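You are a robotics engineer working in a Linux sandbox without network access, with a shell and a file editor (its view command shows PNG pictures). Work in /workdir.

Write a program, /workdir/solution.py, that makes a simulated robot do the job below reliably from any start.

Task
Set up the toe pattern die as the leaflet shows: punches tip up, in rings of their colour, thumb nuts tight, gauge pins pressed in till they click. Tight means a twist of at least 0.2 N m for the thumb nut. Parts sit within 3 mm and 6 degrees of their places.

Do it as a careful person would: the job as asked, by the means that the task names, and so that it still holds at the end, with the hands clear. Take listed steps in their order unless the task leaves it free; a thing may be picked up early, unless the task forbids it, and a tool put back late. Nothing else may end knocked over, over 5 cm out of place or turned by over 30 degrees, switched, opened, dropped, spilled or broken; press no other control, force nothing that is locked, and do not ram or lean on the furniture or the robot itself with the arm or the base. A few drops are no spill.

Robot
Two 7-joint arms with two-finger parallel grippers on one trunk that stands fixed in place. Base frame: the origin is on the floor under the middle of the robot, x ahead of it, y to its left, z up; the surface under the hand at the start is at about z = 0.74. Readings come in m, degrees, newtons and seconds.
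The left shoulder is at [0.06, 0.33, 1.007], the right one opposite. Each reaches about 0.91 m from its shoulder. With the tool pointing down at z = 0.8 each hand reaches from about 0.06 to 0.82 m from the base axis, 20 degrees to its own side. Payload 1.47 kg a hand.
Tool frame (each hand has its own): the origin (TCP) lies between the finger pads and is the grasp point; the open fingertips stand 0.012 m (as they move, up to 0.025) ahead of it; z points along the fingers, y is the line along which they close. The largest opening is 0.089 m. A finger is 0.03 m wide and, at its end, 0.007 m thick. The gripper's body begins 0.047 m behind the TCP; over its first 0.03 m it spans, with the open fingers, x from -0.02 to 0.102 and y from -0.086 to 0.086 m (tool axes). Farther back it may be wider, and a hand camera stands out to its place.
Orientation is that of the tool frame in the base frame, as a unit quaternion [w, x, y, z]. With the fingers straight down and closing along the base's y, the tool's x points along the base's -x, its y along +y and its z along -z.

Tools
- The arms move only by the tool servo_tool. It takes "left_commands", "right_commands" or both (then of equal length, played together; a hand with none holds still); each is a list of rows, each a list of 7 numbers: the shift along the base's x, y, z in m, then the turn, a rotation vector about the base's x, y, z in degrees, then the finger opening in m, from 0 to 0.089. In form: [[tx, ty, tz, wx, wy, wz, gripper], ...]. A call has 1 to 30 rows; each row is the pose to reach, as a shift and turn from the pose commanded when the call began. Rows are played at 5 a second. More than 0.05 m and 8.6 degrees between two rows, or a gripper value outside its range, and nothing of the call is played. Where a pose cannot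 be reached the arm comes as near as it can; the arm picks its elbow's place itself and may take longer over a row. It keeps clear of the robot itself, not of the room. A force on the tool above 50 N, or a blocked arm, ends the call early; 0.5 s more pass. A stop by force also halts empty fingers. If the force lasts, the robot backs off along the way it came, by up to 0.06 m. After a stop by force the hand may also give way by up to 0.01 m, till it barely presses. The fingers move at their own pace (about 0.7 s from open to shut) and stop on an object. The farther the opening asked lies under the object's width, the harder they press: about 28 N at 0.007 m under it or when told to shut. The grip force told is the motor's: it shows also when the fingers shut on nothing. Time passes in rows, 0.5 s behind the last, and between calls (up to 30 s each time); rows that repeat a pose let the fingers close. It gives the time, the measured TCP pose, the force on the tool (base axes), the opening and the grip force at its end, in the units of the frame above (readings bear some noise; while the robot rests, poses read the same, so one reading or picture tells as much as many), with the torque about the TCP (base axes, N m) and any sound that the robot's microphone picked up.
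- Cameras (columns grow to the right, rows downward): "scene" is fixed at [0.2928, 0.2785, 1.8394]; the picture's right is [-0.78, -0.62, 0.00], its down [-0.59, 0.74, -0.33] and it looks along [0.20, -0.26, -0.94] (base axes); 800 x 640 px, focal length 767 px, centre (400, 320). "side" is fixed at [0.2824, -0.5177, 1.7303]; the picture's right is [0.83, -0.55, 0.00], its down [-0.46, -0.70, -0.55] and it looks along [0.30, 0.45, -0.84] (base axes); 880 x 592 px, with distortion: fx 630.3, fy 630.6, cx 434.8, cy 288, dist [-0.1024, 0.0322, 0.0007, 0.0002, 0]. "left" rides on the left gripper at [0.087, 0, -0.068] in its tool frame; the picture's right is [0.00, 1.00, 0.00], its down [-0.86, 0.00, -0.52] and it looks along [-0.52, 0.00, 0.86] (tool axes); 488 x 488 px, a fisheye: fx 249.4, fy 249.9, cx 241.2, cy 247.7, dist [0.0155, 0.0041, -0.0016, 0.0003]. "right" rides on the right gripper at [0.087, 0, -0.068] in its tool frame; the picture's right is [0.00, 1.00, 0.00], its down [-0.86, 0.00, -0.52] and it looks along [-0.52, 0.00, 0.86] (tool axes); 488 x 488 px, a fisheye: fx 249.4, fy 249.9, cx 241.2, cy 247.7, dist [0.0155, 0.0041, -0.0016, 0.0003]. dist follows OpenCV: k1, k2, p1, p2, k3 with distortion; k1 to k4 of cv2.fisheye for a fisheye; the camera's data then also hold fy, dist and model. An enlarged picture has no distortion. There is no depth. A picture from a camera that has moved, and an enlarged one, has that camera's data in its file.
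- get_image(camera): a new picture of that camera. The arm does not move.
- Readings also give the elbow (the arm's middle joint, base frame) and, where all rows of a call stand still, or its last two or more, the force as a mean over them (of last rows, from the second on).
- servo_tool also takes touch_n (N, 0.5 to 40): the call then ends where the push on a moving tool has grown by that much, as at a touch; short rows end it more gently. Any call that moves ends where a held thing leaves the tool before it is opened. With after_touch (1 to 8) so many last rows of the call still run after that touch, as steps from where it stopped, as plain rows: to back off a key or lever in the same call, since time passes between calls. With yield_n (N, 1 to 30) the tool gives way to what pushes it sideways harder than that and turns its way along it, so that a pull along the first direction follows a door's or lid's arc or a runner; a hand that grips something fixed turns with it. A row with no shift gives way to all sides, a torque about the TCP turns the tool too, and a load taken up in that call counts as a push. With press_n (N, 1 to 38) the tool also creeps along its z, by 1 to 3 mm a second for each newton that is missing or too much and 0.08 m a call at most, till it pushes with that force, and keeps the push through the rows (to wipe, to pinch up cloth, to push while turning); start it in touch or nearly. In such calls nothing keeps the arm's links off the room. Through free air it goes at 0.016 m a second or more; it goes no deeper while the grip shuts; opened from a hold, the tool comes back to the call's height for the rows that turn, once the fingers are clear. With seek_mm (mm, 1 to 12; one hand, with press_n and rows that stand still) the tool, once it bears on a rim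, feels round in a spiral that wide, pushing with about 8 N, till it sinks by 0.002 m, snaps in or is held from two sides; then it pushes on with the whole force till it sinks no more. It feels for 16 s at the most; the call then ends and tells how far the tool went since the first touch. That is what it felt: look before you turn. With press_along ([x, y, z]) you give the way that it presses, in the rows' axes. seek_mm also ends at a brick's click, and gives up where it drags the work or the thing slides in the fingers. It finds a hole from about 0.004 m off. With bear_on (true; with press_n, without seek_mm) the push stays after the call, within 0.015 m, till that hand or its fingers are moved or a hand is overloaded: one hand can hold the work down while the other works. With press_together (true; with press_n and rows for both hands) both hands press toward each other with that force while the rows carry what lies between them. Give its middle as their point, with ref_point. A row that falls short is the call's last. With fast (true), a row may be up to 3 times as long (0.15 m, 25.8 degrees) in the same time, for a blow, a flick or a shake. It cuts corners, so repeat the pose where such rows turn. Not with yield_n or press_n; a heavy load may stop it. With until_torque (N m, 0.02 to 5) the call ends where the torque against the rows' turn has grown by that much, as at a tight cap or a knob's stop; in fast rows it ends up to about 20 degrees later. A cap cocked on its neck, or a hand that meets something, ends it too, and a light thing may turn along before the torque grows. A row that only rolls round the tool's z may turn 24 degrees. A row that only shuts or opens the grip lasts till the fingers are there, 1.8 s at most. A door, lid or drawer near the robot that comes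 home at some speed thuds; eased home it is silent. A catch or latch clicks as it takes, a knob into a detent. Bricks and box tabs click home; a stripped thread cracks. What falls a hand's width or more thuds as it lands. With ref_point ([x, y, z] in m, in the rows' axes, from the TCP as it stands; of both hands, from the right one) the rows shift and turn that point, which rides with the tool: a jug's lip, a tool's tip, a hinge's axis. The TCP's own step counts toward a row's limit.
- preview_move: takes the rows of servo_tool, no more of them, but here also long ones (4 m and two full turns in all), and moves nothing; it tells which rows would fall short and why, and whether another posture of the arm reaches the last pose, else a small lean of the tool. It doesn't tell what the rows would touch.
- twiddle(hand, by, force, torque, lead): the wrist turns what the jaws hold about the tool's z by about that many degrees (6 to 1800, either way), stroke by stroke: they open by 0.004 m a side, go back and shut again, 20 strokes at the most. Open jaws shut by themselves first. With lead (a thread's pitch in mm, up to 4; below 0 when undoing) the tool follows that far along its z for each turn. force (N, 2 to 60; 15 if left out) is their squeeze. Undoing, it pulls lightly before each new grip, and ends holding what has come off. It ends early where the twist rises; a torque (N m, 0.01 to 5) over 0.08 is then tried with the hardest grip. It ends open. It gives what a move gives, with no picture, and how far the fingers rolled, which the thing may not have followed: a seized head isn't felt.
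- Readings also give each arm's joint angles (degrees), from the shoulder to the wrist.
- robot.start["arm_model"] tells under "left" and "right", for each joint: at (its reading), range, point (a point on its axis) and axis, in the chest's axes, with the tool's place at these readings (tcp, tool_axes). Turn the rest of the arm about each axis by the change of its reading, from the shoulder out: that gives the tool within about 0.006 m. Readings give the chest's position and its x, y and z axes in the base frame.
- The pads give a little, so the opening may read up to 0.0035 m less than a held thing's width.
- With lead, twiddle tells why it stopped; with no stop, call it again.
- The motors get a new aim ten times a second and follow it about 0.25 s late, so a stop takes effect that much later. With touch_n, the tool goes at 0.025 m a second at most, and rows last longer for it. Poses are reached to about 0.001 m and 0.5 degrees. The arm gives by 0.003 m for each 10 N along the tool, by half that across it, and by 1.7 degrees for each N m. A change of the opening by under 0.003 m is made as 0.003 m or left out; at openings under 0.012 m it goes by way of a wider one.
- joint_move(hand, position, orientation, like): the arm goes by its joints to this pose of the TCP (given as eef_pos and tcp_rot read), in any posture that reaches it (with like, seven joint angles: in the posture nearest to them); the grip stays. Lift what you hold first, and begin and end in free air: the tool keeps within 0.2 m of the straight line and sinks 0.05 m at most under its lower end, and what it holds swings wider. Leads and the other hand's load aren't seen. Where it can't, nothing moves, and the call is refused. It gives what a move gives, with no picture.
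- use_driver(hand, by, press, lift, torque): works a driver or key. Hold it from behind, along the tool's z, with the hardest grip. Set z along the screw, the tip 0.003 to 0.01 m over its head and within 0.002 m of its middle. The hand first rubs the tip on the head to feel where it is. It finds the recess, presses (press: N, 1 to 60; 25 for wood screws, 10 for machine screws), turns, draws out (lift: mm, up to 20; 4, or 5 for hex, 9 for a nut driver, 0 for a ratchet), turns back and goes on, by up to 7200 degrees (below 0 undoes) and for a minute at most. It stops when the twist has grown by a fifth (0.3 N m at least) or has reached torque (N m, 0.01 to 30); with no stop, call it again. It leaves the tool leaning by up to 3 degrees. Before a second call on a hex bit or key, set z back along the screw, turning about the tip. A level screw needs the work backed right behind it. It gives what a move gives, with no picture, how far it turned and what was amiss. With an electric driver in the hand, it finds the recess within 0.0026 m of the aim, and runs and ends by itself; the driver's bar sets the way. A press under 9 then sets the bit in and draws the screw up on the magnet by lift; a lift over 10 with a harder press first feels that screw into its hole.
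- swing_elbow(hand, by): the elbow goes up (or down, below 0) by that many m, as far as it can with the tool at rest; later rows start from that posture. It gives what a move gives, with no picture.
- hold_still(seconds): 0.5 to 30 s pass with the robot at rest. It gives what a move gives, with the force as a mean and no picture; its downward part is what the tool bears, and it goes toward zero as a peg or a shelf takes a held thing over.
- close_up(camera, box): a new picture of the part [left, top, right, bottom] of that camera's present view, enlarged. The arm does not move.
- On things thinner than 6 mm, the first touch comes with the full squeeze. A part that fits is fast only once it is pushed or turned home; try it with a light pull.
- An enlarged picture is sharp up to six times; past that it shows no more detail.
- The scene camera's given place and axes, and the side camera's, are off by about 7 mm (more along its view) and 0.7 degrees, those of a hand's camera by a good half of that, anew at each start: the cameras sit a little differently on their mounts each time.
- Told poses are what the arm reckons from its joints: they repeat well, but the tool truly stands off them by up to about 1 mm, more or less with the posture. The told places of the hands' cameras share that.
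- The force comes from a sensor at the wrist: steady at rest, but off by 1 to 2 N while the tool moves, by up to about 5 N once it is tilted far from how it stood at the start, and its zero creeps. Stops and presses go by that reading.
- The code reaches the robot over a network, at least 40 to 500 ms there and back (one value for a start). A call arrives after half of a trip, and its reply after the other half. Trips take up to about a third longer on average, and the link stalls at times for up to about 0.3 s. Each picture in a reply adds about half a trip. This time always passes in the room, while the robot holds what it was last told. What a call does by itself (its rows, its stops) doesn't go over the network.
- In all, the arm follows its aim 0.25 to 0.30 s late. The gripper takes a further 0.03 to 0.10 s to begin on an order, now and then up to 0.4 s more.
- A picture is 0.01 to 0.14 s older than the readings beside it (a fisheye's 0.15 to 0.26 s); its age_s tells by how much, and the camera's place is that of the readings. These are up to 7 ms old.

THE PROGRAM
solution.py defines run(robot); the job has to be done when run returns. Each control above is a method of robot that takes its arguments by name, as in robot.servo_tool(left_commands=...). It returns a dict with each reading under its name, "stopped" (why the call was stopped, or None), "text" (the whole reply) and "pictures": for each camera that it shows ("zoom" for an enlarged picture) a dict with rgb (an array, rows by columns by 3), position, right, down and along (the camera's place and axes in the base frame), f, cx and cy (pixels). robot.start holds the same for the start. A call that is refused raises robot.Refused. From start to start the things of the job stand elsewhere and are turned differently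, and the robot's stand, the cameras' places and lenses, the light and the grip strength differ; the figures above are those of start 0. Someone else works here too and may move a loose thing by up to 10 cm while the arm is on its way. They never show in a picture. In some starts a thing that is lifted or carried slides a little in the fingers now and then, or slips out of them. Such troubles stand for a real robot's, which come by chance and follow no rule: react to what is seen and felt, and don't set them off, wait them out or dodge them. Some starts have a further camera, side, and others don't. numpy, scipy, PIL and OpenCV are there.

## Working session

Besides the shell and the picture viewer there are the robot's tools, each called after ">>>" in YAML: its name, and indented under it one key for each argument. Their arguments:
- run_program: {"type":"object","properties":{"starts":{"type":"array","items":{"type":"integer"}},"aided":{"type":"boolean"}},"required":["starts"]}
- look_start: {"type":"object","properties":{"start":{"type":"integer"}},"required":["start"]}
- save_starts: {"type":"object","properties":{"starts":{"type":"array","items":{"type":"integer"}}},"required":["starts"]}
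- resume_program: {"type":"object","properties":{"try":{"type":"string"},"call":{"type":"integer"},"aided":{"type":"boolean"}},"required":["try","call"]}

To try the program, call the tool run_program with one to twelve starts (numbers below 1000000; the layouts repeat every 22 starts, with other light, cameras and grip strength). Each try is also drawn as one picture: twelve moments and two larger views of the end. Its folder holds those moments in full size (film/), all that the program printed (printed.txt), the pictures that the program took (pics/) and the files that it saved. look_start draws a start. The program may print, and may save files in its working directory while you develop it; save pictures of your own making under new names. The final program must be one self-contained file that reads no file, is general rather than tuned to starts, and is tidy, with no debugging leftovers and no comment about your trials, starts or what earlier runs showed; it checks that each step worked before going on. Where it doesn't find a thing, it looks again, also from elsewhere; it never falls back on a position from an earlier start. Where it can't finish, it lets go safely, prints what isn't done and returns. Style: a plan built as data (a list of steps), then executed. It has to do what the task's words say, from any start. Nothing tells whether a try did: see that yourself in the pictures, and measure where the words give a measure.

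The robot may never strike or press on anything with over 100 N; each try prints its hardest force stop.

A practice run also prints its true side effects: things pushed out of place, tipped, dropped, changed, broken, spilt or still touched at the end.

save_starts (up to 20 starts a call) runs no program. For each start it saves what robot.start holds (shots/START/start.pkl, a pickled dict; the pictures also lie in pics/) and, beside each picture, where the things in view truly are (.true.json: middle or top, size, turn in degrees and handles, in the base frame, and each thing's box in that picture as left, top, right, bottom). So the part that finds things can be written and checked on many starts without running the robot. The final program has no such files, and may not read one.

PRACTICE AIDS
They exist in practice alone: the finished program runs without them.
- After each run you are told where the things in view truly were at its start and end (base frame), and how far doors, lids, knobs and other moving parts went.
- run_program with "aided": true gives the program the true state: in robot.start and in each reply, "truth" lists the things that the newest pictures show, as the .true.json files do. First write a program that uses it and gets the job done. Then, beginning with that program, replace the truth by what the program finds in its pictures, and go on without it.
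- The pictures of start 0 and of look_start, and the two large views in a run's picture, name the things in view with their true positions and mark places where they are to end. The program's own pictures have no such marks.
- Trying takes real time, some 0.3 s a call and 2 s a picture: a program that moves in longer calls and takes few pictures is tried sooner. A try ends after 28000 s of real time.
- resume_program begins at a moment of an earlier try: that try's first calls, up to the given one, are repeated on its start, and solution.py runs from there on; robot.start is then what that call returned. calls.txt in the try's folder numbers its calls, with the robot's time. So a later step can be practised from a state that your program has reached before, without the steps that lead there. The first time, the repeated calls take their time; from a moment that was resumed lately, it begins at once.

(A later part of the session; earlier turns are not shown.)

```bash
cd /workdir; cat src/p4_bench.py src/p4_search.py
```

```text
# ---------------------------------------------------------------- what is on the bench

BERTH = 6


class Thing:
    """A thing on the bench. Doubt is how far its pose may be off; step is the one for which it was set in place."""

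    def __init__(self, kind, pose, doubt=0.0, astray=False):
        self.kind, self.pose, self.doubt, self.astray = kind, pose, doubt, astray
        self.step, self.fast, self.misses = None, False, 0

    @property
    def shape(self):
        return SHAPES[self.kind]

    @property
    def centre(self):
        return apply(self.pose, (0, 0, self.shape.height / 2))


@lru_cache(maxsize=None)
def hand_points(gap):
    """Points on the gripper, and the berth that each is given."""
    points = np.vstack([box_points(low, high, 3 if high[2] > -5 else 12) for low, high in hand_boxes(gap)])
    return points, BERTH * ramp(-points[:, 2], 0, 50)


@lru_cache(maxsize=None)
def surface_points(kind):
    shape = SHAPES[kind]
    if isinstance(shape, Slab):
        return box_points(shape.low, shape.high, 1.4)
    return np.vstack([circle(0, 0, z, radius, 64)[0] for start, end in zip(shape.corners, shape.corners[1:])
                      for z, radius in np.linspace(start, end, 2 + int(np.linalg.norm(end - start)))])


@lru_cache(maxsize=None)
def edge_points(kind):
    """The points of a thing that may show as edges."""
    shape, points = SHAPES[kind], surface_points(kind)
    return points[((points == shape.low) | (points == shape.high)).sum(1) > 1] if isinstance(shape, Slab) else points


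def levelled(pose, z):
    return at(*pose[:2, 3], z, yaw_of(pose))


class Bench:
    """The things as they were last seen, and the looks that find them. The bench's bounds count from the die."""

    LEFT_WALL, RIGHT_END, BACK_WALL = 595, -600, 355

    def __init__(self, things=()):
        self.things, self.holes = list(things), set()
        self.tried, self.mirages = [], []

    def all(self, *kinds):
        return [thing for thing in self.things if thing.kind in kinds]

    def one(self, kind):
        return next(iter(self.all(kind)), None)

    def loose(self, *kinds):
        return [thing for thing in self.all(*kinds) if not thing.step]

    def lacks(self, *kinds):
        return any(len(self.all(kind)) < max(1, sum(step.kind == kind for step in PLAN)) for kind in kinds)

    def forget(self, things):
        self.things = [thing for thing in self.things if thing not in things]

    def dismiss(self, thing):
        """Forgets a part that was not there, and doubts later sightings of it at that place."""
        self.forget([thing])
        self.mirages.append(thing.centre)

    def middle(self):
        """The die's place (x, y); till it is found, the rightmost place that it may have."""
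        return self.one("die").pose[:2, 3] if self.one("die") else np.array([640, -120])

    def handy(self):
        """A place that both hands reach with ease."""
        return at(500, self.middle()[1])

    def lies_on(self, thing, kind):
        under = self.one(kind)
        return bool(under) and (abs(apply(inverse(under.pose), thing.pose[:3, 3])[:2]) < under.shape.high[:2]).all()

    def in_block(self, thing):
        return thing.kind in STANDING_IN_BLOCK and self.lies_on(thing, "block") and thing.pose[2, 3] < TABLE + 10

    # ---- room

    def relief(self):
        """The height of the bench, with all on it but the leaflet, in each cell."""
        heights = np.full(BENCH.shape[:2], TABLE, np.float32)
        for thing in self.things:
            if thing.kind != "leaflet":
                points = apply(thing.pose, surface_points(thing.kind))
                np.maximum.at(heights, cell_of(points), points[:, 2])
        return heights

    def room(self, points, berth, skip, plenty):
        """The least room round the points, as far as it lies between none and plenty."""
        least, (x, y, z) = plenty, points.T.copy()
        for thing in self.things:
            if least > 0 and thing not in skip:
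                low, high = thing.shape.low, thing.shape.high
                middle = apply(thing.pose, (low + high) / 2)
                half = abs(thing.pose[:3, :3]) @ (high - low) / 2 + least + BERTH + thing.doubt
                near = (z < middle[2] + half[2]) & (abs(x - middle[0]) < half[0]) & (abs(y - middle[1]) < half[1])
                if near.any():
                    distances = thing.shape.distance(apply(inverse(thing.pose), points[near])) - berth[near]
                    least = min(least, distances.min() - thing.doubt)
        return least

    def clearance(self, tool, gap, skip=(), plenty=3):
        """The least room round the gripper, as far as it lies between none and plenty."""
        points, berth = hand_points(round(gap))
        points = apply(tool, points)
        walls = self.middle() + (self.BACK_WALL, self.LEFT_WALL) - (points[:, 0].max(), points[:, 1].max())
        return self.room(points, berth, skip, min(plenty, *walls, (points[:, 2] - TABLE - berth).min()))

    # ---- looking

    def screened(self, view, thing):
        """The view, told of the other things that may hide this one."""
        others = [(other.pose, other.shape.low, other.shape.high) for other in self.things
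                  if other is not thing and other.kind not in ("leaflet", "lug")]
        return View(view.picture, inverse(view.told) @ view.pose, view.screens + others)

    def hushed(self, view, thing=None):
        """The screened view, with the edges of the other things taken out of its grain."""
        view = self.screened(view, thing)
        points = np.vstack([apply(other.pose, edge_points(other.kind)) for other in self.things
                            if other is not thing and other.kind != "leaflet"])
        free = np.ones(view.rgb.shape[:2], np.uint8)
        free[tuple(np.round(view.project(points[view.sees(points)])).astype(int).T[::-1])] = 0
        view.grain[cv2.distanceTransform(free, cv2.DIST_L2, 3) < view.picture["f"] / (view.pose[2, 3] - TABLE)] = 0
        return view

    def close_view(self, arm, thing, margin):
        return self.screened(arm.zoom(thing.shape, thing.pose, margin), thing)

    def measure(self, arm, thing, doubts, *searches):
        view = self.close_view(arm, thing, 6 + max(searches[0][:3]))
        return fit([view.blued() if thing.kind == "die" else view], thing.shape, thing.pose, doubts, *searches)

    def free_cells(self, *kinds):
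        """The cells of the top view that lie on the bench, in front of the leaflet and off things of these kinds."""
        x, y = np.moveaxis(BENCH - self.middle(), -1, 0)
        free = (y < self.LEFT_WALL) & (y > self.RIGHT_END) & (x < self.BACK_WALL)
        for thing in self.all("leaflet", *kinds):
            local = apply(inverse(thing.pose), np.dstack([BENCH, np.full(x.shape, TABLE)]))[..., :2]
            free &= ~((local > thing.shape.low[:2]) & (local < thing.shape.high[:2])).all(-1)
        return free

    def find_slab(self, kind, hue, heights, views, allowed):
        """Adds the likeliest slab of that kind and hue, lying at one of the heights."""
        shape, fits = SHAPES[kind], []
        for z in heights:
            for guess in TopView(views, z + shape.height).slabs(shape, hue, z, allowed):
                found = fit([nearest_view(views, guess)], shape, guess, (10, 10, 1, 0.3, 0.3, 5), (10, 10, 0, 0, 0, 5))
                fits.append((found.support, levelled(found.pose, z)))
        support, pose = max(fits, key=lambda pair: pair[0], default=(0, None))
        if support > 0.35:
            self.things.append(Thing(kind, pose, 2))

    def find_leaflet(self, views):
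        fits = [fit(views, SHAPES["leaflet"], self.one("die").pose @ at(135, y), (30, 30, 1, 0.5, 1, 6), (55, 50, 0, 0, 0, 12))
                for y in (-90, 0, 90)]
        best = max(fits, key=lambda found: found.support)
        if best.support > 0.5:
            self.forget(self.all("leaflet"))
            self.things.append(Thing("leaflet", levelled(best.pose, TABLE), 6))

    def find_plates(self, views):
        for kind, hue in PLATES.items():
            if not self.one(kind):
                self.find_slab(kind, hue, (TABLE + 20, TABLE), views, self.free_cells("die", "block"))
        if self.one("backing plate") and not self.one("rack"):
            rack = levelled(self.one("backing plate").pose, TABLE)
            self.things += [Thing("rack", rack), Thing("rail", rack @ at(0, 67)), Thing("rail", rack @ at(0, -67))]

    def spots(self, hue, views):
        """The places (x, y) of the small patches of that hue in the views, away from the things known to show it."""
        allowed, spots = self.free_cells("block", "punch holder", *LYING_LOOSE), []
        for view in views:
            spots += [spot for spot in TopView([view], TABLE + 12).spots(hue, allowed)
                      if all(np.linalg.norm(spot - other) > 15 for other in spots)]
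        return spots

    def find_rings(self, arms, views):
        """Finds the springs and nuts from where the hands are."""
        for spot in self.spots("yellow", views):
            guess = at(*spot, TABLE)
            arm = arms[views.index(nearest_view(views, guess))]
            view = self.screened(arm.zoom(SHAPES["thumb nut"], guess, 14), None)
            fits = {kind: fit([view], SHAPES[kind], guess, (10, 10, 0.5, 0.3, 0.3, 0), (14, 14, 0, 0, 0, 0))
                    for kind in LYING_LOOSE}
            kind = max(fits, key=lambda kind: fits[kind].support)
            if fits[kind].support > 0.5 and all(apart(other.pose, fits[kind].pose) > 15
                                                for other in self.all(*LYING_LOOSE)):
                self.things.append(Thing(kind, levelled(fits[kind].pose, TABLE), 1.5))

    def follow_block(self, arm):
        """Measures the block anew and moves what stands in it along. Gives the picture."""
        block = self.one("block")
        view = arm.zoom(Slab(120, 200, 65), block.pose, 8)
        found = fit([view], block.shape, block.pose, (5, 5, 0.5, 0.2, 0.2, 3), (8, 8, 0, 0, 0, 3))
        if found.support < 0.5:
            raise Setback("the block is not where it was")
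        change = levelled(found.pose, found.pose[2, 3]) @ inverse(block.pose)
        for thing in [thing for thing in self.things if self.lies_on(thing, "block")]:
            thing.pose, thing.doubt = change @ thing.pose, 0.5
        return view

    def stock_block(self, arm):
        """Tells what stands in each hole of the block, from where the hand is."""
        view, block = self.follow_block(arm), self.one("block")
        wood = np.median(view.colours(apply(block.pose, [(x + 12, y + 14, 18) for x, y in SLOTS])), axis=0)
        sightings = []
        for foot in self.vacant([block.pose @ at(*slot, SLOT_FLOOR) for slot in SLOTS], STANDING_IN_BLOCK):
            body = np.median(view.colours(apply(foot, line((0, 0, 22), (0, 0, 32), 9)[0])), axis=0) / wood
            size = "medium" if body.max() < 0.3 else "large" if body[2] < 0.45 * body[0] else "small"
            punch, pin = Thing(size + " punch", foot, 0.5), Thing("gauge pin", foot, 0.5)
            close = [self.close_view(arm, pin, 8)]
            upright = fit(close, punch.shape, foot, (1, 1, 0.3, 1, 1, 0), (1.5, 1.5, 0, 0, 0, 0))
            # A pin is top-heavy and may lean in its hole.
            leaning = fit(close, pin.shape, foot, (5, 5, 0.3, 5, 5, 0), (9, 9, 0, 0, 0, 0), (1.5, 1.5, 0, 8, 8, 0))
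            if tilt_of(leaning.pose) > 3:
                pin.pose, pin.doubt = leaning.pose, 2
            sightings.append(max((upright.support, punch), (leaning.support * (apart(leaning.pose, foot) < 3), pin),
                                 key=lambda pair: pair[0]))
        for support, thing in sorted(sightings, key=lambda pair: -pair[0]):
            if support > 0.5 and self.lacks(thing.kind):
                self.things.append(thing)

    def beat(self, lost, views):
        """Places (x, y) from which to search the whole bench for a lost part.

        Patches of its colour in the views come first, then the places near where it was, and these again at the end.
        """
        place = lost.centre[:2]
        grid = place + 1.8 * SEARCH * np.array(list(product(range(-9, 10), repeat=2)))
        x, y = (grid - self.middle()).T
        grid = grid[(grid[:, 0] > 200) & (x < 220) & (y < self.LEFT_WALL + 20) & (y > self.RIGHT_END - 20)]
        patches = self.spots(COLOURS[lost.kind], views) if lost.kind in COLOURS else []
        patches, places = (sorted(group, key=lambda other: np.linalg.norm(other - place)) for group in (patches, grid))
        return patches + places + [other + 20 for other in places[:9]]

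    def vacant(self, poses, kinds):
        return [pose for pose in poses if all(apart(pose, at(*other.centre)) > 8 for other in self.all(*kinds))]

    def sockets(self, kind):
        """The poses in free holes, on studs or round punches into which a part of that kind may have fallen."""
        die, block, handling = self.one("die").pose @ STUD_LINE, self.one("block"), HANDLING[kind]
        heights = np.arange(handling.seat, (handling.mouth if handling.push else handling.rest) + 1, 2)
        places = {step.place for step in PLAN if step.kind == kind} | set(PATTERN if kind in (*RINGS, "spring") else ())
        poses = [die @ at(*place, z) for place, z in product(places, heights)]
        if kind not in STANDING_IN_BLOCK:
            return self.vacant(poses, [kind])
        return self.vacant(poses + [block.pose @ at(*slot, SLOT_FLOOR) for slot in SLOTS if block], STANDING_IN_BLOCK)

    def sightings(self, kind, views, guesses):
        """What the views make of guesses at where a lost part is, the likeliest first, as (score, thing)."""
        shape, sockets, relief, rated = SHAPES[kind], self.sockets(kind), self.relief(), []
        alike = [other for other in self.all(*HANDLING)
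                 if type(other.shape) is type(shape) and (shape.slender or not other.shape.slender)]
        for guess in guesses:
            score, pose = likeliest(views, shape, [guess, settled(shape, views, guess)])
            ground = relief[cell_of(apply(pose, shape.bearings))].max()
            if kind in PLATES and tilt_of(pose) < 2.5 and abs(pose[2, 3] - ground) < 3:
                pose = levelled(pose, ground)
            thing = Thing(kind, pose, 1, astray=True)
            if all(other.shape.distance(apply(inverse(other.pose), thing.centre)) > 0 for other in alike):
                socketed = any(apart(pose, socket) < 3 for socket in sockets) and tilt_of(pose) < 3
                doubted = sum(np.linalg.norm(thing.centre - mirage) < 5 for mirage in self.mirages)
                rated.append((score * (1.5 if socketed else 1) - 0.08 * doubted, thing))
        return sorted(rated, key=lambda pair: -pair[0])

    def leads(self, kind, views, place, bar):
        """The few likeliest sightings of a lost part round a place (x, y) that score over the bar."""
        relief = cv2.dilate(self.relief(), np.ones((5, 5) if kind in PLATES else (1, 1)))
        guesses = [pose for way in ways_to_rest(kind) for pose in likely_poses(SHAPES[kind], way, views, place, relief)]
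        guesses += [pose for pose in self.sockets(kind) if apart(pose, at(*place)) < SEARCH]
        leads = []
        for score, thing in self.sightings(kind, views, guesses):
            if score > bar and all(np.linalg.norm(thing.centre - lead.centre) > 6 for lead in leads):
                leads.append(thing)
        return leads[:4]


def nearest_view(views, pose):
    return min(views, key=lambda view: apart(view.pose, pose) - 300 * view.sees(pose[None, :3, 3])[0])



# ---------------------------------------------------------------- finding a part that fell

SEARCH = 76

# A way to rest: a stance at any of some yaws, the tilts that uneven ground may add, and how finely it is sought.
Way = namedtuple("Way", "stance yaws tilts spacing")


def ways_to_rest(kind):
    def both_ways(*angles):
        return (0, *angles, *np.negative(angles))

    if kind in PLATES:
        return [Way(UPRIGHT, range(0, 180, 3), list(product(both_ways(3, 6, 9, 12, 16, 22), both_ways(8, 16, 24))), 4)]
    upright, slants = Way(UPRIGHT, [0], [(0, 0)], 1), range(0, 360, 24)
    if kind in STANDING_IN_BLOCK:
        lying = Way(LYING, range(0, 360, 10), list(product([0], both_ways(4, 10, 17, 25, 33))), 2)
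        return [upright, Way(LEANING, slants, [(0, 0)], 2), lying] + [upright._replace(stance=FLIPPED)] * (kind not in RINGS)
    ways = [upright] + [Way(stance, slants, [(0, 0)], 2) for stance in (28, 56, LYING)]
    return ways + [way._replace(stance=FLIPPED - way.stance) for way in ways[:3] if kind == "thumb nut"]


def resting_poses(shape, yaw, way, places, relief):
    """For each place (x, y), the pose with the shape's middle there and as low as the relief lets it sink."""
    turns = np.array([at(yaw=yaw) @ motion((0, 0, 0, *tilt, 0)) @ tipped(way.stance) @ at(z=-shape.height / 2) for tilt in way.tilts])
    bearings = np.array([apply(turn, shape.bearings[:1 if way.stance == LEANING else None]) for turn in turns], np.float32)
    ground = relief[cell_of(places[:, None] + bearings[0, :, :2])]
    heights = np.array([(ground - points[:, 2]).max(1) for points in bearings])
    lowest = (heights.T + 0.02 * abs(np.array(way.tilts)).sum(1)).argmin(1)
    poses = turns[lowest]
    poses[:, :3, 3] += np.column_stack([places, heights[lowest, np.arange(len(places))]])
    return poses


def edge_scores(view, grain, shape, poses):
    """How well the outline at each of some poses, which are much alike, lies along edges."""
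    middle = poses[len(poses) // 2]
    eye = apply(inverse(middle), view.pose[:3, 3])
    curves = [shape.outline(eye), shape.streaks(eye)] if shape.slender and stance_of(middle) == LYING else [shape.outline(eye)]
    points, tangents = (a[::1 + len(a) // 70] for a in joined(curves))
    _, normals = view.trace(apply(middle, points), tangents @ middle[:3, :3].T)
    local = (inverse(view.pose) @ poses).astype(np.float32)
    pixels = view.pixels(points.astype(np.float32) @ local[:, :3, :3].transpose(0, 2, 1) + local[:, None, :3, 3])
    return alignment(grain, pixels, normals).mean(1)


def likely_poses(shape, way, views, place, relief):
    """The poses near the place in which the shape may best rest in that way, going by the edges in the views."""
    offsets = np.stack(np.mgrid[-SEARCH:SEARCH + 1:way.spacing, -SEARCH:SEARCH + 1:way.spacing], -1)
    blurs = [0.25 * way.spacing / view.pixel_size(np.r_[place, TABLE]) for view in views]
    grains = [np.pad(cv2.GaussianBlur(view.grain, None, blur)[1:-1, 1:-1], ((1, 1), (1, 1), (0, 0)))
              for view, blur in zip(views, blurs)]
    rated = []
    for yaw in way.yaws:
        poses = resting_poses(shape, yaw, way, place + offsets.reshape(-1, 2), relief).reshape(*offsets.shape[:2], 4, 4)
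        patch, score = 17 if len(way.yaws) == 1 else 39, 0
        for view, grain in zip(views, grains):
            scores = np.zeros(offsets.shape[:2], np.float32)
            for row, column in product(range(0, len(scores), patch), repeat=2):
                part = np.s_[row:row + patch, column:column + patch]
                scores[part].flat = edge_scores(view, grain, shape, poses[part].reshape(-1, 4, 4))
            score = score + scores + 2 * cv2.dilate(scores, np.ones((3, 3)))
        peaks = score == cv2.dilate(score, np.ones((9, 9)))
        rated += [(score[peaks][k], poses[peaks][k]) for k in np.argsort(-score[peaks])[:6]]
    return [pose for _, pose in sorted(rated, key=lambda pair: -pair[0])[:14 if way.stance == LYING or len(way.tilts) > 1 else 6]]


def settled(shape, views, guess):
    """A guessed pose made to fit the views. A part that rests level keeps its height."""
    if isinstance(shape, Slab):
        return fit(views, shape, guess, (3, 3, 4, 4, 5, 5), (4, 4, 0, 0, 0, 2), (0, 0, 4, 3, 8, 0)).pose
    slanted, turns = abs(tilt_of(guess) - stance_of(guess)) > 2, 10 < tilt_of(guess) < 170
    searches = [(2.5, 4, 0, 0, 0, 12) if shape.slender and stance_of(guess) == LYING else (2, 2, 0, 0, 0, 6 * turns)]
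    searches += [(2, 0, 2, 0, 14, 12)] * bool(slanted and not shape.slender)
    return fit(views, shape, guess, (3, 3, 0.1 + 4 * slanted, 0, 0.2 + 5 * slanted, 5 * turns), *searches).pose


def likeliest(views, shape, poses):
    """The likeness and the pose of that one of the poses which the views, as far as they see it, bear out best."""
    def rating(pose):
        shares = [view.sees(apply(pose, core)).mean() for view in views]
        return np.dot(shares, [likeness(view, shape, pose) for view in views]) / max(sum(shares), 0.65 * len(views))

    core, _ = line((0, 0, 0), (0, 0, shape.height), 9) if shape.slender else circle(0, 0, shape.height / 2, 8, 9)
    return max(((rating(pose), pose) for pose in poses), key=lambda pair: pair[0])


def end_for_end(shape, pose):
    return pose @ motion((0, 0, shape.height, 180, 0, 0))
```

```bash
cd /workdir; cat src/p5_planner.py
```

```text
# ---------------------------------------------------------------- choosing how to hold and set a part

# A goal is a place for a part: its resting poses there, all as good as each other; how high over them the part may
# be let go and where it starts to go in; the thing that the place is measured from; the step that it completes.
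Goal = namedtuple("Goal", "poses drop mouth guide step", defaults=[0, None, None])
Grip = namedtuple("Grip", "style cost gap tool")
Grasp = namedtuple("Grasp", "cost arm thing grip opening")
Setting = namedtuple("Setting", "cost pose drop")
Handover = namedtuple("Handover", "offer taker grip")
LOOK_HEIGHT, HOVER = 45, 22
MAKESHIFT = 20  # Grips of this cost or more only serve to shift a part to where it can be taken better.
LEANS = (0, 2, 4, *range(7, 56, 4), -2, -4, *range(-7, -36, -4))


def headings(kind):
    return (-90, 90) if kind in PLATES else range(0, 360, 15)


def turned_round(kind, pose):
    """The poses in which a part looks as it does in this one."""
    return np.array([pose @ at(yaw=heading - headings(kind)[0]) for heading in headings(kind)])


def lowest_edge(lean):
    """Where the TCP stands from the place with which shut, leaning fingers push."""
    return at(min(3 * lean, 11), 0, -finger_length(0))


def grips_from_above(kind, bite, width):
    """Ways (cost, gap, tool pose) to hold a part that stands at the origin, where it has that width."""
    shape = SHAPES[kind]
    depths = {bite: 0} if bite < shape.height - 1.2 else {bite: 0, shape.height - 1.2: bite - shape.height + 1.2}
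    depths.update({bite - 5: 15} if kind in STANDING_IN_BLOCK else {})
    for lean, depth, offset in product(LEANS, depths, (0,) if kind in PLATES else (0, -5, 5)):
        tips = tool_pose((0, 0, shape.height - depth), 0, lean)
        yield abs(offset) / 5 + depths[depth], width, tips @ at(np.clip(lean / 4, -11, 11) + offset, 0, -finger_length(width))
    # A plate may also be held off its middle, or across two opposite edges by a hand that leans sideways.
    for lean, offset, roll in product((0, -12, 12, 24, 36), range(-75, 76, 25), (0, -9, 9, -18, 18)) if kind in PLATES else ():
        sine, cosine = abs(np.sin(np.radians(roll))), np.cos(np.radians(roll))
        gap, depth = width * cosine + shape.height * sine, min(shape.height - 1.2, 6) + width * sine / 2
        yield (MAKESHIFT + abs(offset) / 4 + abs(roll) / 3, gap,
               tool_pose((offset, 0, shape.height - depth), 0, lean, roll) @ at(lean / 4, 0, -finger_length(gap)))


def grips_lying(shape):
    """Ways (cost, gap, tool pose) to hold a round part whose axis lies along x: by its side, or by its two ends."""
    def tool(x, offset, radius, heading, lean, gap):
        depth = min(radius - 2.3, 9) - 12 * abs(np.sin(np.radians(lean)))
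        return at(x, 0, -depth, heading) @ tool_pose((offset, 0, 0), 0, lean) @ at(z=-finger_length(gap))

    leans = (0, 10, 20, 30, 40)
    for low, high, radius in shape.drums:
        side = np.outer(np.arange(low, high, 0.25), (1, 0, 0))
        for heading, lean, x in product((0, 180), leans + (() if shape.slender else (-30, -25, -20)), np.arange(low - 10, high + 10, 2)):
            pose = tool(x, 0, radius, heading, lean, 2 * radius)
            along, _, ahead = apply(inverse(pose), side).T
            held = side[(abs(along) < 12) & (ahead < finger_length(2 * radius)), 0]
            if len(held) >= (12 if lean and shape.slender else 20) and not any(abs(z - x) < 19 and other > radius for z, other in shape.corners):
                yield 60 / np.ptp(held) + abs(held.mean() - (low + high) / 2) / 4, 2 * radius, pose
    skews, radius = (0, -10, 10, -20, 20) if shape.slender else (0,), min(radius for _, _, radius in shape.drums)
    stands = [(offset, 0) for offset in (0, -5, 5, -9, 9, -17, 17)] + [(min(lean / 3, 9), lean) for lean in leans[1:]]
    for heading, skew, (offset, lean) in product((-90, 90), skews, stands):
        yield (MAKESHIFT + abs(offset) / 2 + abs(skew) / 3 + lean / 4, shape.height,
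               tool(shape.height / 2, offset, radius, heading + skew, lean, shape.height))


def grips_to_hand_over(kind, lean):
    """The grips on a rod: one across its foot, and one on its top that leans so much."""
    shape = SHAPES[kind]
    foot = tipped(-LYING) @ tool_pose((shape.height - 38 - 12 * (kind not in RINGS), 0, -1.7), 180) @ at(z=-finger_length(SHANK))
    top = tool_pose((0, 0, shape.height - HANDLING[kind].bite), 180, lean) @ at(lean / 4, 0, -finger_length(shape.width))
    return Grip(None, 0, SHANK, foot), Grip(None, 0, shape.width, top)


@lru_cache(maxsize=None)
def grips(kind, stance):
    """The ways to hold a part in that stance, as tool poses in its own frame. Those of one style set it down alike."""
    shape, bite = SHAPES[kind], HANDLING[kind].bite
    if stance == LYING and kind not in PLATES:
        styles, frames = grips_lying(shape), [tipped(-LYING)]
    elif stance == FLIPPED:
        styles = grips_from_above(kind, bite + 2, SHANK if shape.slender else shape.width)
        frames = turned_round(kind, at(z=shape.height) @ tipped(FLIPPED))
    else:
        styles, frames = grips_from_above(kind, bite, shape.width), [at(yaw=heading) for heading in headings(kind)]
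    return [Grip((stance, style, kind in PLATES and side), cost, gap, frame @ tool)
            for style, (cost, gap, tool) in enumerate(styles) for side, frame in enumerate(frames)]


class Planner:
    """Chooses grasps and places on the bench as it is at the moment."""

    def __init__(self, bench, arms):
        self.bench, self.arms, self.openings = bench, arms, {}

    def without(self, *things):
        return Planner(Bench(other for other in self.bench.things if other not in things), self.arms)

    def strain(self, arm, tools, lift):
        """How awkward each tool pose is for the arm, there and lifted; infinite where it is out of the arm's range.

        Poses like those already tried in this step count as awkward, so that a new attempt goes another way.
        """
        spare = np.minimum(arm.spare_reach(tools), arm.spare_reach(tools, lift))
        winding, tilt, roll = arm.winding(tools), 180 - tilt_of(tools), abs(tools[:, 2, 1])
        able = ((spare > 0) & (tilt < 73) & (winding < np.minimum(160, 300 - 3.2 * tilt)) & (arm.wrist_bend(tools) > 5)
                & (tools[:, 2, 0] > -0.77) & (roll < 0.45)
                & (arm.outward * (tools[:, 1, 3] - self.bench.middle()[1]) > -190))
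        repeats = sum((abs(tools - tried) < (0.3, 0.3, 0.3, 12)).all((1, 2)) for tried in self.bench.tried)
        return np.where(able, tilt / 4 + winding / 40 + 15 * roll + np.maximum(12 - spare, 0) / 2 + 3 * repeats, np.inf)

    def setting(self, arm, thing, hold, gap, goal, budget=np.inf):
        """The best way to set a part, held so, on the goal; None where the hand has no room or reach."""
        tools = goal.poses @ inverse(hold)
        costs, best = self.strain(arm, tools, goal.mouth + HOVER), None
        if thing.kind in PLATES:
            costs += abs(wrapped(yaw_of(goal.poses) - yaw_of(thing.pose))) / 30
        if goal.step:
            costs[tilt_of(tools) < 180 - 36] = np.inf
        for k in np.argsort(costs):
            for drop in np.linspace(0, goal.drop, 1 + int(np.ceil(goal.drop / 3))):
                if costs[k] + drop / 2 >= budget:
                    break
                room = self.bench.clearance(raised(tools[k], drop), release_gap(gap), [thing])
                room = self.bench.clearance(raised(tools[k], drop), gap, [thing], room)
                cost = costs[k] + drop / 2 + 3 * max(0, 2.5 - room)
                if room > 0.8 and cost < budget:
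                    best, budget = Setting(cost, goal.poses[k], drop), cost
        return best

    def opening(self, thing, grip):
        """How far to open the fingers on the way to a grip, and what the lack of room costs: infinite where there is none."""
        tool = thing.pose @ grip.tool
        shut = self.bench.clearance(tool, grip.gap, [thing])
        for opening, cost in ((open_gap(grip.gap), 0), (release_gap(grip.gap), 12)):
            room = self.bench.clearance(tool, opening, [thing], shut)
            room = self.bench.clearance(raised(tool, 25), opening, [thing], room)
            if room > 0.5 + thing.misses:
                return opening, cost + 3 * max(0, 2.5 - room)
        return None, np.inf

    def grasp(self, things, goal=None):
        """The best grasp on one of the things that also lets it be set on the goal; None where there is none."""
        ways = []
        for thing, arm in product(things, self.arms):
            stances = {stance_of(thing.pose), stance_of(tipped(max(tilt_of(thing.pose) - 20, 0)))}
            choice = [grip for stance in stances for grip in grips(thing.kind, stance)
                      if grip.cost < MAKESHIFT or not (goal and goal.step)]
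            costs = self.strain(arm, thing.pose @ np.array([grip.tool for grip in choice]), LOOK_HEIGHT)
            costs += apart(thing.pose, at(*arm.shoulder)) / 200
            ways += [(cost + grip.cost, arm, thing, grip) for cost, grip in zip(costs, choice) if cost < np.inf]
        best, budget, settings = None, np.inf, {}
        for cost, arm, thing, grip in sorted(ways, key=lambda way: way[0]):
            if cost + settings.get((arm, grip.style), 0) >= budget:
                continue
            if (thing, id(grip)) not in self.openings:
                self.openings[thing, id(grip)] = self.opening(thing, grip)
            opening, tightness = self.openings[thing, id(grip)]
            if goal and opening and (arm, grip.style) not in settings:
                setting = self.setting(arm, thing, inverse(grip.tool), grip.gap, goal, budget - cost)
                settings[arm, grip.style] = setting.cost if setting else np.inf
            cost += tightness + settings.get((arm, grip.style), 0)
            if cost < budget:
                best, budget = Grasp(cost, arm, thing, grip, opening), cost
        return best

    def roomiest(self, thing, poses, under=()):
        """Of the poses, a few that lie apart, within easy reach and with the most room round the thing."""
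        points, chosen = box_points(thing.shape.low, thing.shape.high, 10), []
        rooms = [self.bench.room(apply(pose, points), np.zeros(len(points)), [thing, *under], 40) for pose in poses]
        for room, pose in sorted(zip(rooms, poses), key=lambda pair: apart(pair[1], self.bench.handy()) / 20 - pair[0]):
            if room > 12 and len(chosen) < 4 and all(apart(pose, other) > 55 for other in chosen):
                chosen.append(pose)
        return chosen

    def bare_spots(self, thing):
        return self.roomiest(thing, [at(x, self.bench.middle()[1] + y, TABLE)
                                     for x, y in product(range(410, 640, 30), range(-150, 151, 30))])

    def stands(self, thing, shun=at()):
        """Goals away from shun at which the thing can stand for a while: in the block or on the rack, else on the bench."""
        block, rack, goals = self.bench.one("block"), self.bench.one("rack"), []
        if block and thing.kind in STANDING_IN_BLOCK:
            holes = [block.pose @ at(*slot, SLOT_FLOOR) for slot in self.bench.holes if apart(block.pose @ at(*slot), shun) > 55]
            goals = [Goal(turned_round(thing.kind, pose), 6, 13, block) for pose in self.roomiest(thing, holes, [block])]
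        on_rails = [rack.pose @ at(z=20)] if rack and thing.kind in PLATES else []
        poses = self.roomiest(thing, on_rails, self.bench.all("rack", "rail")) + self.bare_spots(thing)
        return goals + [Goal(turned_round(thing.kind, pose), 3) for pose in poses if apart(pose, shun) > 55]

    def beds(self, thing):
        """Goals at which a round thing can lie on its side on the bare bench."""
        if thing.kind in PLATES:
            return []
        lying = at(z=thing.shape.radius) @ tipped(LYING) @ at(z=-thing.shape.height / 2)
        return [Goal(turned_round(thing.kind, spot @ at(yaw=yaw) @ lying), 6 if thing.shape.slender else 3)
                for spot, yaw in product(self.bare_spots(thing), (0, 90, -90, 180))]

    def resting_place(self, arm):
        """The first of the stands and beds on which the arm can set its load about as easily as on any."""
        goals = self.stands(arm.load) + self.beds(arm.load)
        settings = [self.setting(arm, arm.load, arm.hold, arm.gap, goal) for goal in goals]
        costs = np.array([setting.cost if setting else np.inf for setting in settings])
        if not any(settings):
            raise Setback(f"there is no place to put the {arm.load.kind} down")
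        return goals[np.argmax(costs < costs.min() + 8)]

    def handover(self, thing, goal):
        """A grasp on the foot of a lying rod, and a handover in the air after which the other hand can set it on the goal."""
        foot, _ = grips_to_hand_over(thing.kind, 0)
        (opening, _), ways = self.opening(thing, foot), []
        spots = [raised(spot, height) for spot, height in product(self.bare_spots(thing), (35, 65))] if opening else []
        for (giver, taker), lean in product((self.arms, self.arms[::-1]), (0, 7, 14, 21, 28)):
            _, top = grips_to_hand_over(thing.kind, lean)
            setting = spots and self.setting(taker, thing, inverse(top.tool), top.gap, goal)
            for spot in spots if setting else ():
                pose = spot @ at(yaw=90 * taker.outward) @ tipped(50 - lean / 3)
                cost = (self.strain(giver, np.array([thing.pose, pose]) @ foot.tool, LOOK_HEIGHT).sum() + setting.cost
                        + self.strain(taker, pose[None] @ top.tool, LOOK_HEIGHT)[0] + (spot[2, 3] - TABLE) / 10)
                if cost < np.inf and all(self.bench.clearance(pose @ grip.tool, 30, [thing]) > 2 for grip in (foot, top)):
                    ways.append((Grasp(cost, giver, thing, foot, opening), Handover(pose @ foot.tool, taker, top)))
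        return min(ways, key=lambda way: way[0].cost, default=None)

    def righting(self, thing, goal):
        """A grasp and a place or handover by which the thing comes upright, within reach of a hand that can set it on the goal."""
        if thing.shape.slender and stance_of(thing.pose) == LYING:
            return self.handover(thing, goal)
        later = self.without(thing)
        for stand in self.stands(thing):
            grasp = self.grasp([thing], stand)
            if grasp and later.grasp([Thing(thing.kind, stand.poses[0])], goal):
                return grasp, stand
        return None

    def detour(self, thing, goal):
        """A move that brings the thing nearer to the goal: it is righted, or laid where it can be."""
        move, later = self.righting(thing, goal), self.without(thing)
        for bed in self.beds(thing) if not move and stance_of(thing.pose) != UPRIGHT else ():
            grasp = self.grasp([thing], bed)
            if grasp and later.righting(Thing(thing.kind, bed.poses[0]), goal):
                return grasp, bed
        return move

    def clearing(self, thing):
        """A grasp and a stand that take a neighbour out of the fingers' way to the thing."""
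        covered, centre = any(plate.step for plate in self.bench.all("stripper plate")), at(*thing.centre)
        near = [other for other in self.bench.all(*STANDING_IN_BLOCK, *LYING_LOOSE)
                if other is not thing and not (covered and other.step) and apart(other.pose, centre) < 55]
        near.sort(key=lambda other: apart(other.pose, centre))
        groups = [[other] for other in near] + [near[:count] for count in range(2, len(near) + 1)]
        for group in (group for group in groups if self.without(*group).grasp([thing])):
            for other in group:
                for stand in self.stands(other, shun=centre):
                    grasp = self.grasp([other], stand)
                    if grasp:
                        return grasp, stand
        return None

    def pushes(self, thing):
        """Ways (cost, path of the fingertips) to push a round part toward more room."""
        points = apply(thing.pose, surface_points(thing.kind)[::7])
        for bearing in range(0, 360, 10):
            ahead, aside = at(yaw=bearing)[:3, :2].T
            rear = points[points @ ahead < (points @ ahead).min() + 1].mean(0) - (0, 0, 1.5)
            near, far = (self.bench.room(points + way * ahead + (0, 0, 3), np.zeros(len(points)), [thing], 15) for way in (6, 20))
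            for offset in (0, -5, 5) if near > 0 else ():
                yield abs(offset) - far, [rear + way * ahead + offset * aside for way in (-20, -10, 0, 10)]

    def drags(self, plate):
        """Ways (cost, path of the fingertips) to press on a plate and draw it to where it can be gripped."""
        points, later = apply(plate.pose, surface_points(plate.kind)[::23]), self.without(plate)
        for bearing in range(0, 360, 30):
            for way in (20, 40, 65):
                shift = apply(at(yaw=bearing), (way, 0, 0))
                if later.bench.room(points + shift + (0, 0, 3), np.zeros(len(points)), (), 1) <= 0:
                    break
                moved = Thing(plate.kind, shifted(plate.pose, shift))
                grasp = later.grasp([moved])
                cost = (grasp.cost if grasp else 70) + way / 8 + apart(moved.pose, self.bench.handy()) / 10
                for offset in (0, -40, 40):
                    top = apply(plate.pose, (0, offset, plate.shape.height))
                    yield cost + abs(offset) / 4, [top + (0, 0, 9), top, top + shift / 2, top + shift]

    def shove(self, thing):
        """An arm and the tool poses along which its shut fingers best shift the thing; None where they can't."""
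        ways = []
        for cost, path in self.drags(thing) if thing.kind in PLATES else self.pushes(thing):
            bearing = np.degrees(np.arctan2(*(path[-1] - path[0])[1::-1]))
            for arm, turn, lean in product(self.arms, (0, 90, 180, 270), (0, 15, 30)):
                tools = np.array([tool_pose(point, bearing + turn, lean) @ lowest_edge(lean) for point in path])
                ways.append((cost + self.strain(arm, tools, LOOK_HEIGHT).mean(), arm, tools))
        for cost, arm, tools in sorted(ways, key=lambda way: way[0]):
            if cost < np.inf and self.bench.clearance(tools[0], 0) > 1 and all(self.bench.clearance(tool, 0, [thing]) > 0.3 for tool in tools):
                return arm, tools
        return None

    def move(self, things, goal):
        """A grasp and where it takes its part: to the goal if it can, else on the way there. None where there is none."""
        grasp = self.grasp(things, goal)
        if grasp:
            return grasp, goal
        moves = (self.detour(thing, goal) or self.clearing(thing) for thing in things)
        return next(filter(None, moves), None)


def best_approach(arms, thing, depth, gap):
    """An arm and the most upright tool pose that brings the fingertips to that depth under the middle of a part's top."""
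    point = thing.pose[:3, 3] + (0, 0, thing.shape.height - depth)
    for lean in range(45):
        tips = at(z=-finger_length(gap)) if gap else lowest_edge(lean)
        tools = {arm: tool_pose(point, arm.bearing(thing.pose), lean) @ tips for arm in arms}
        arm = max(arms, key=lambda arm: arm.spare_reach(tools[arm]))
        if arm.spare_reach(tools[arm], 8) > (4 if gap else 10):
            return arm, tools[arm]
    raise Setback(f"the {thing.kind} is out of reach")
```

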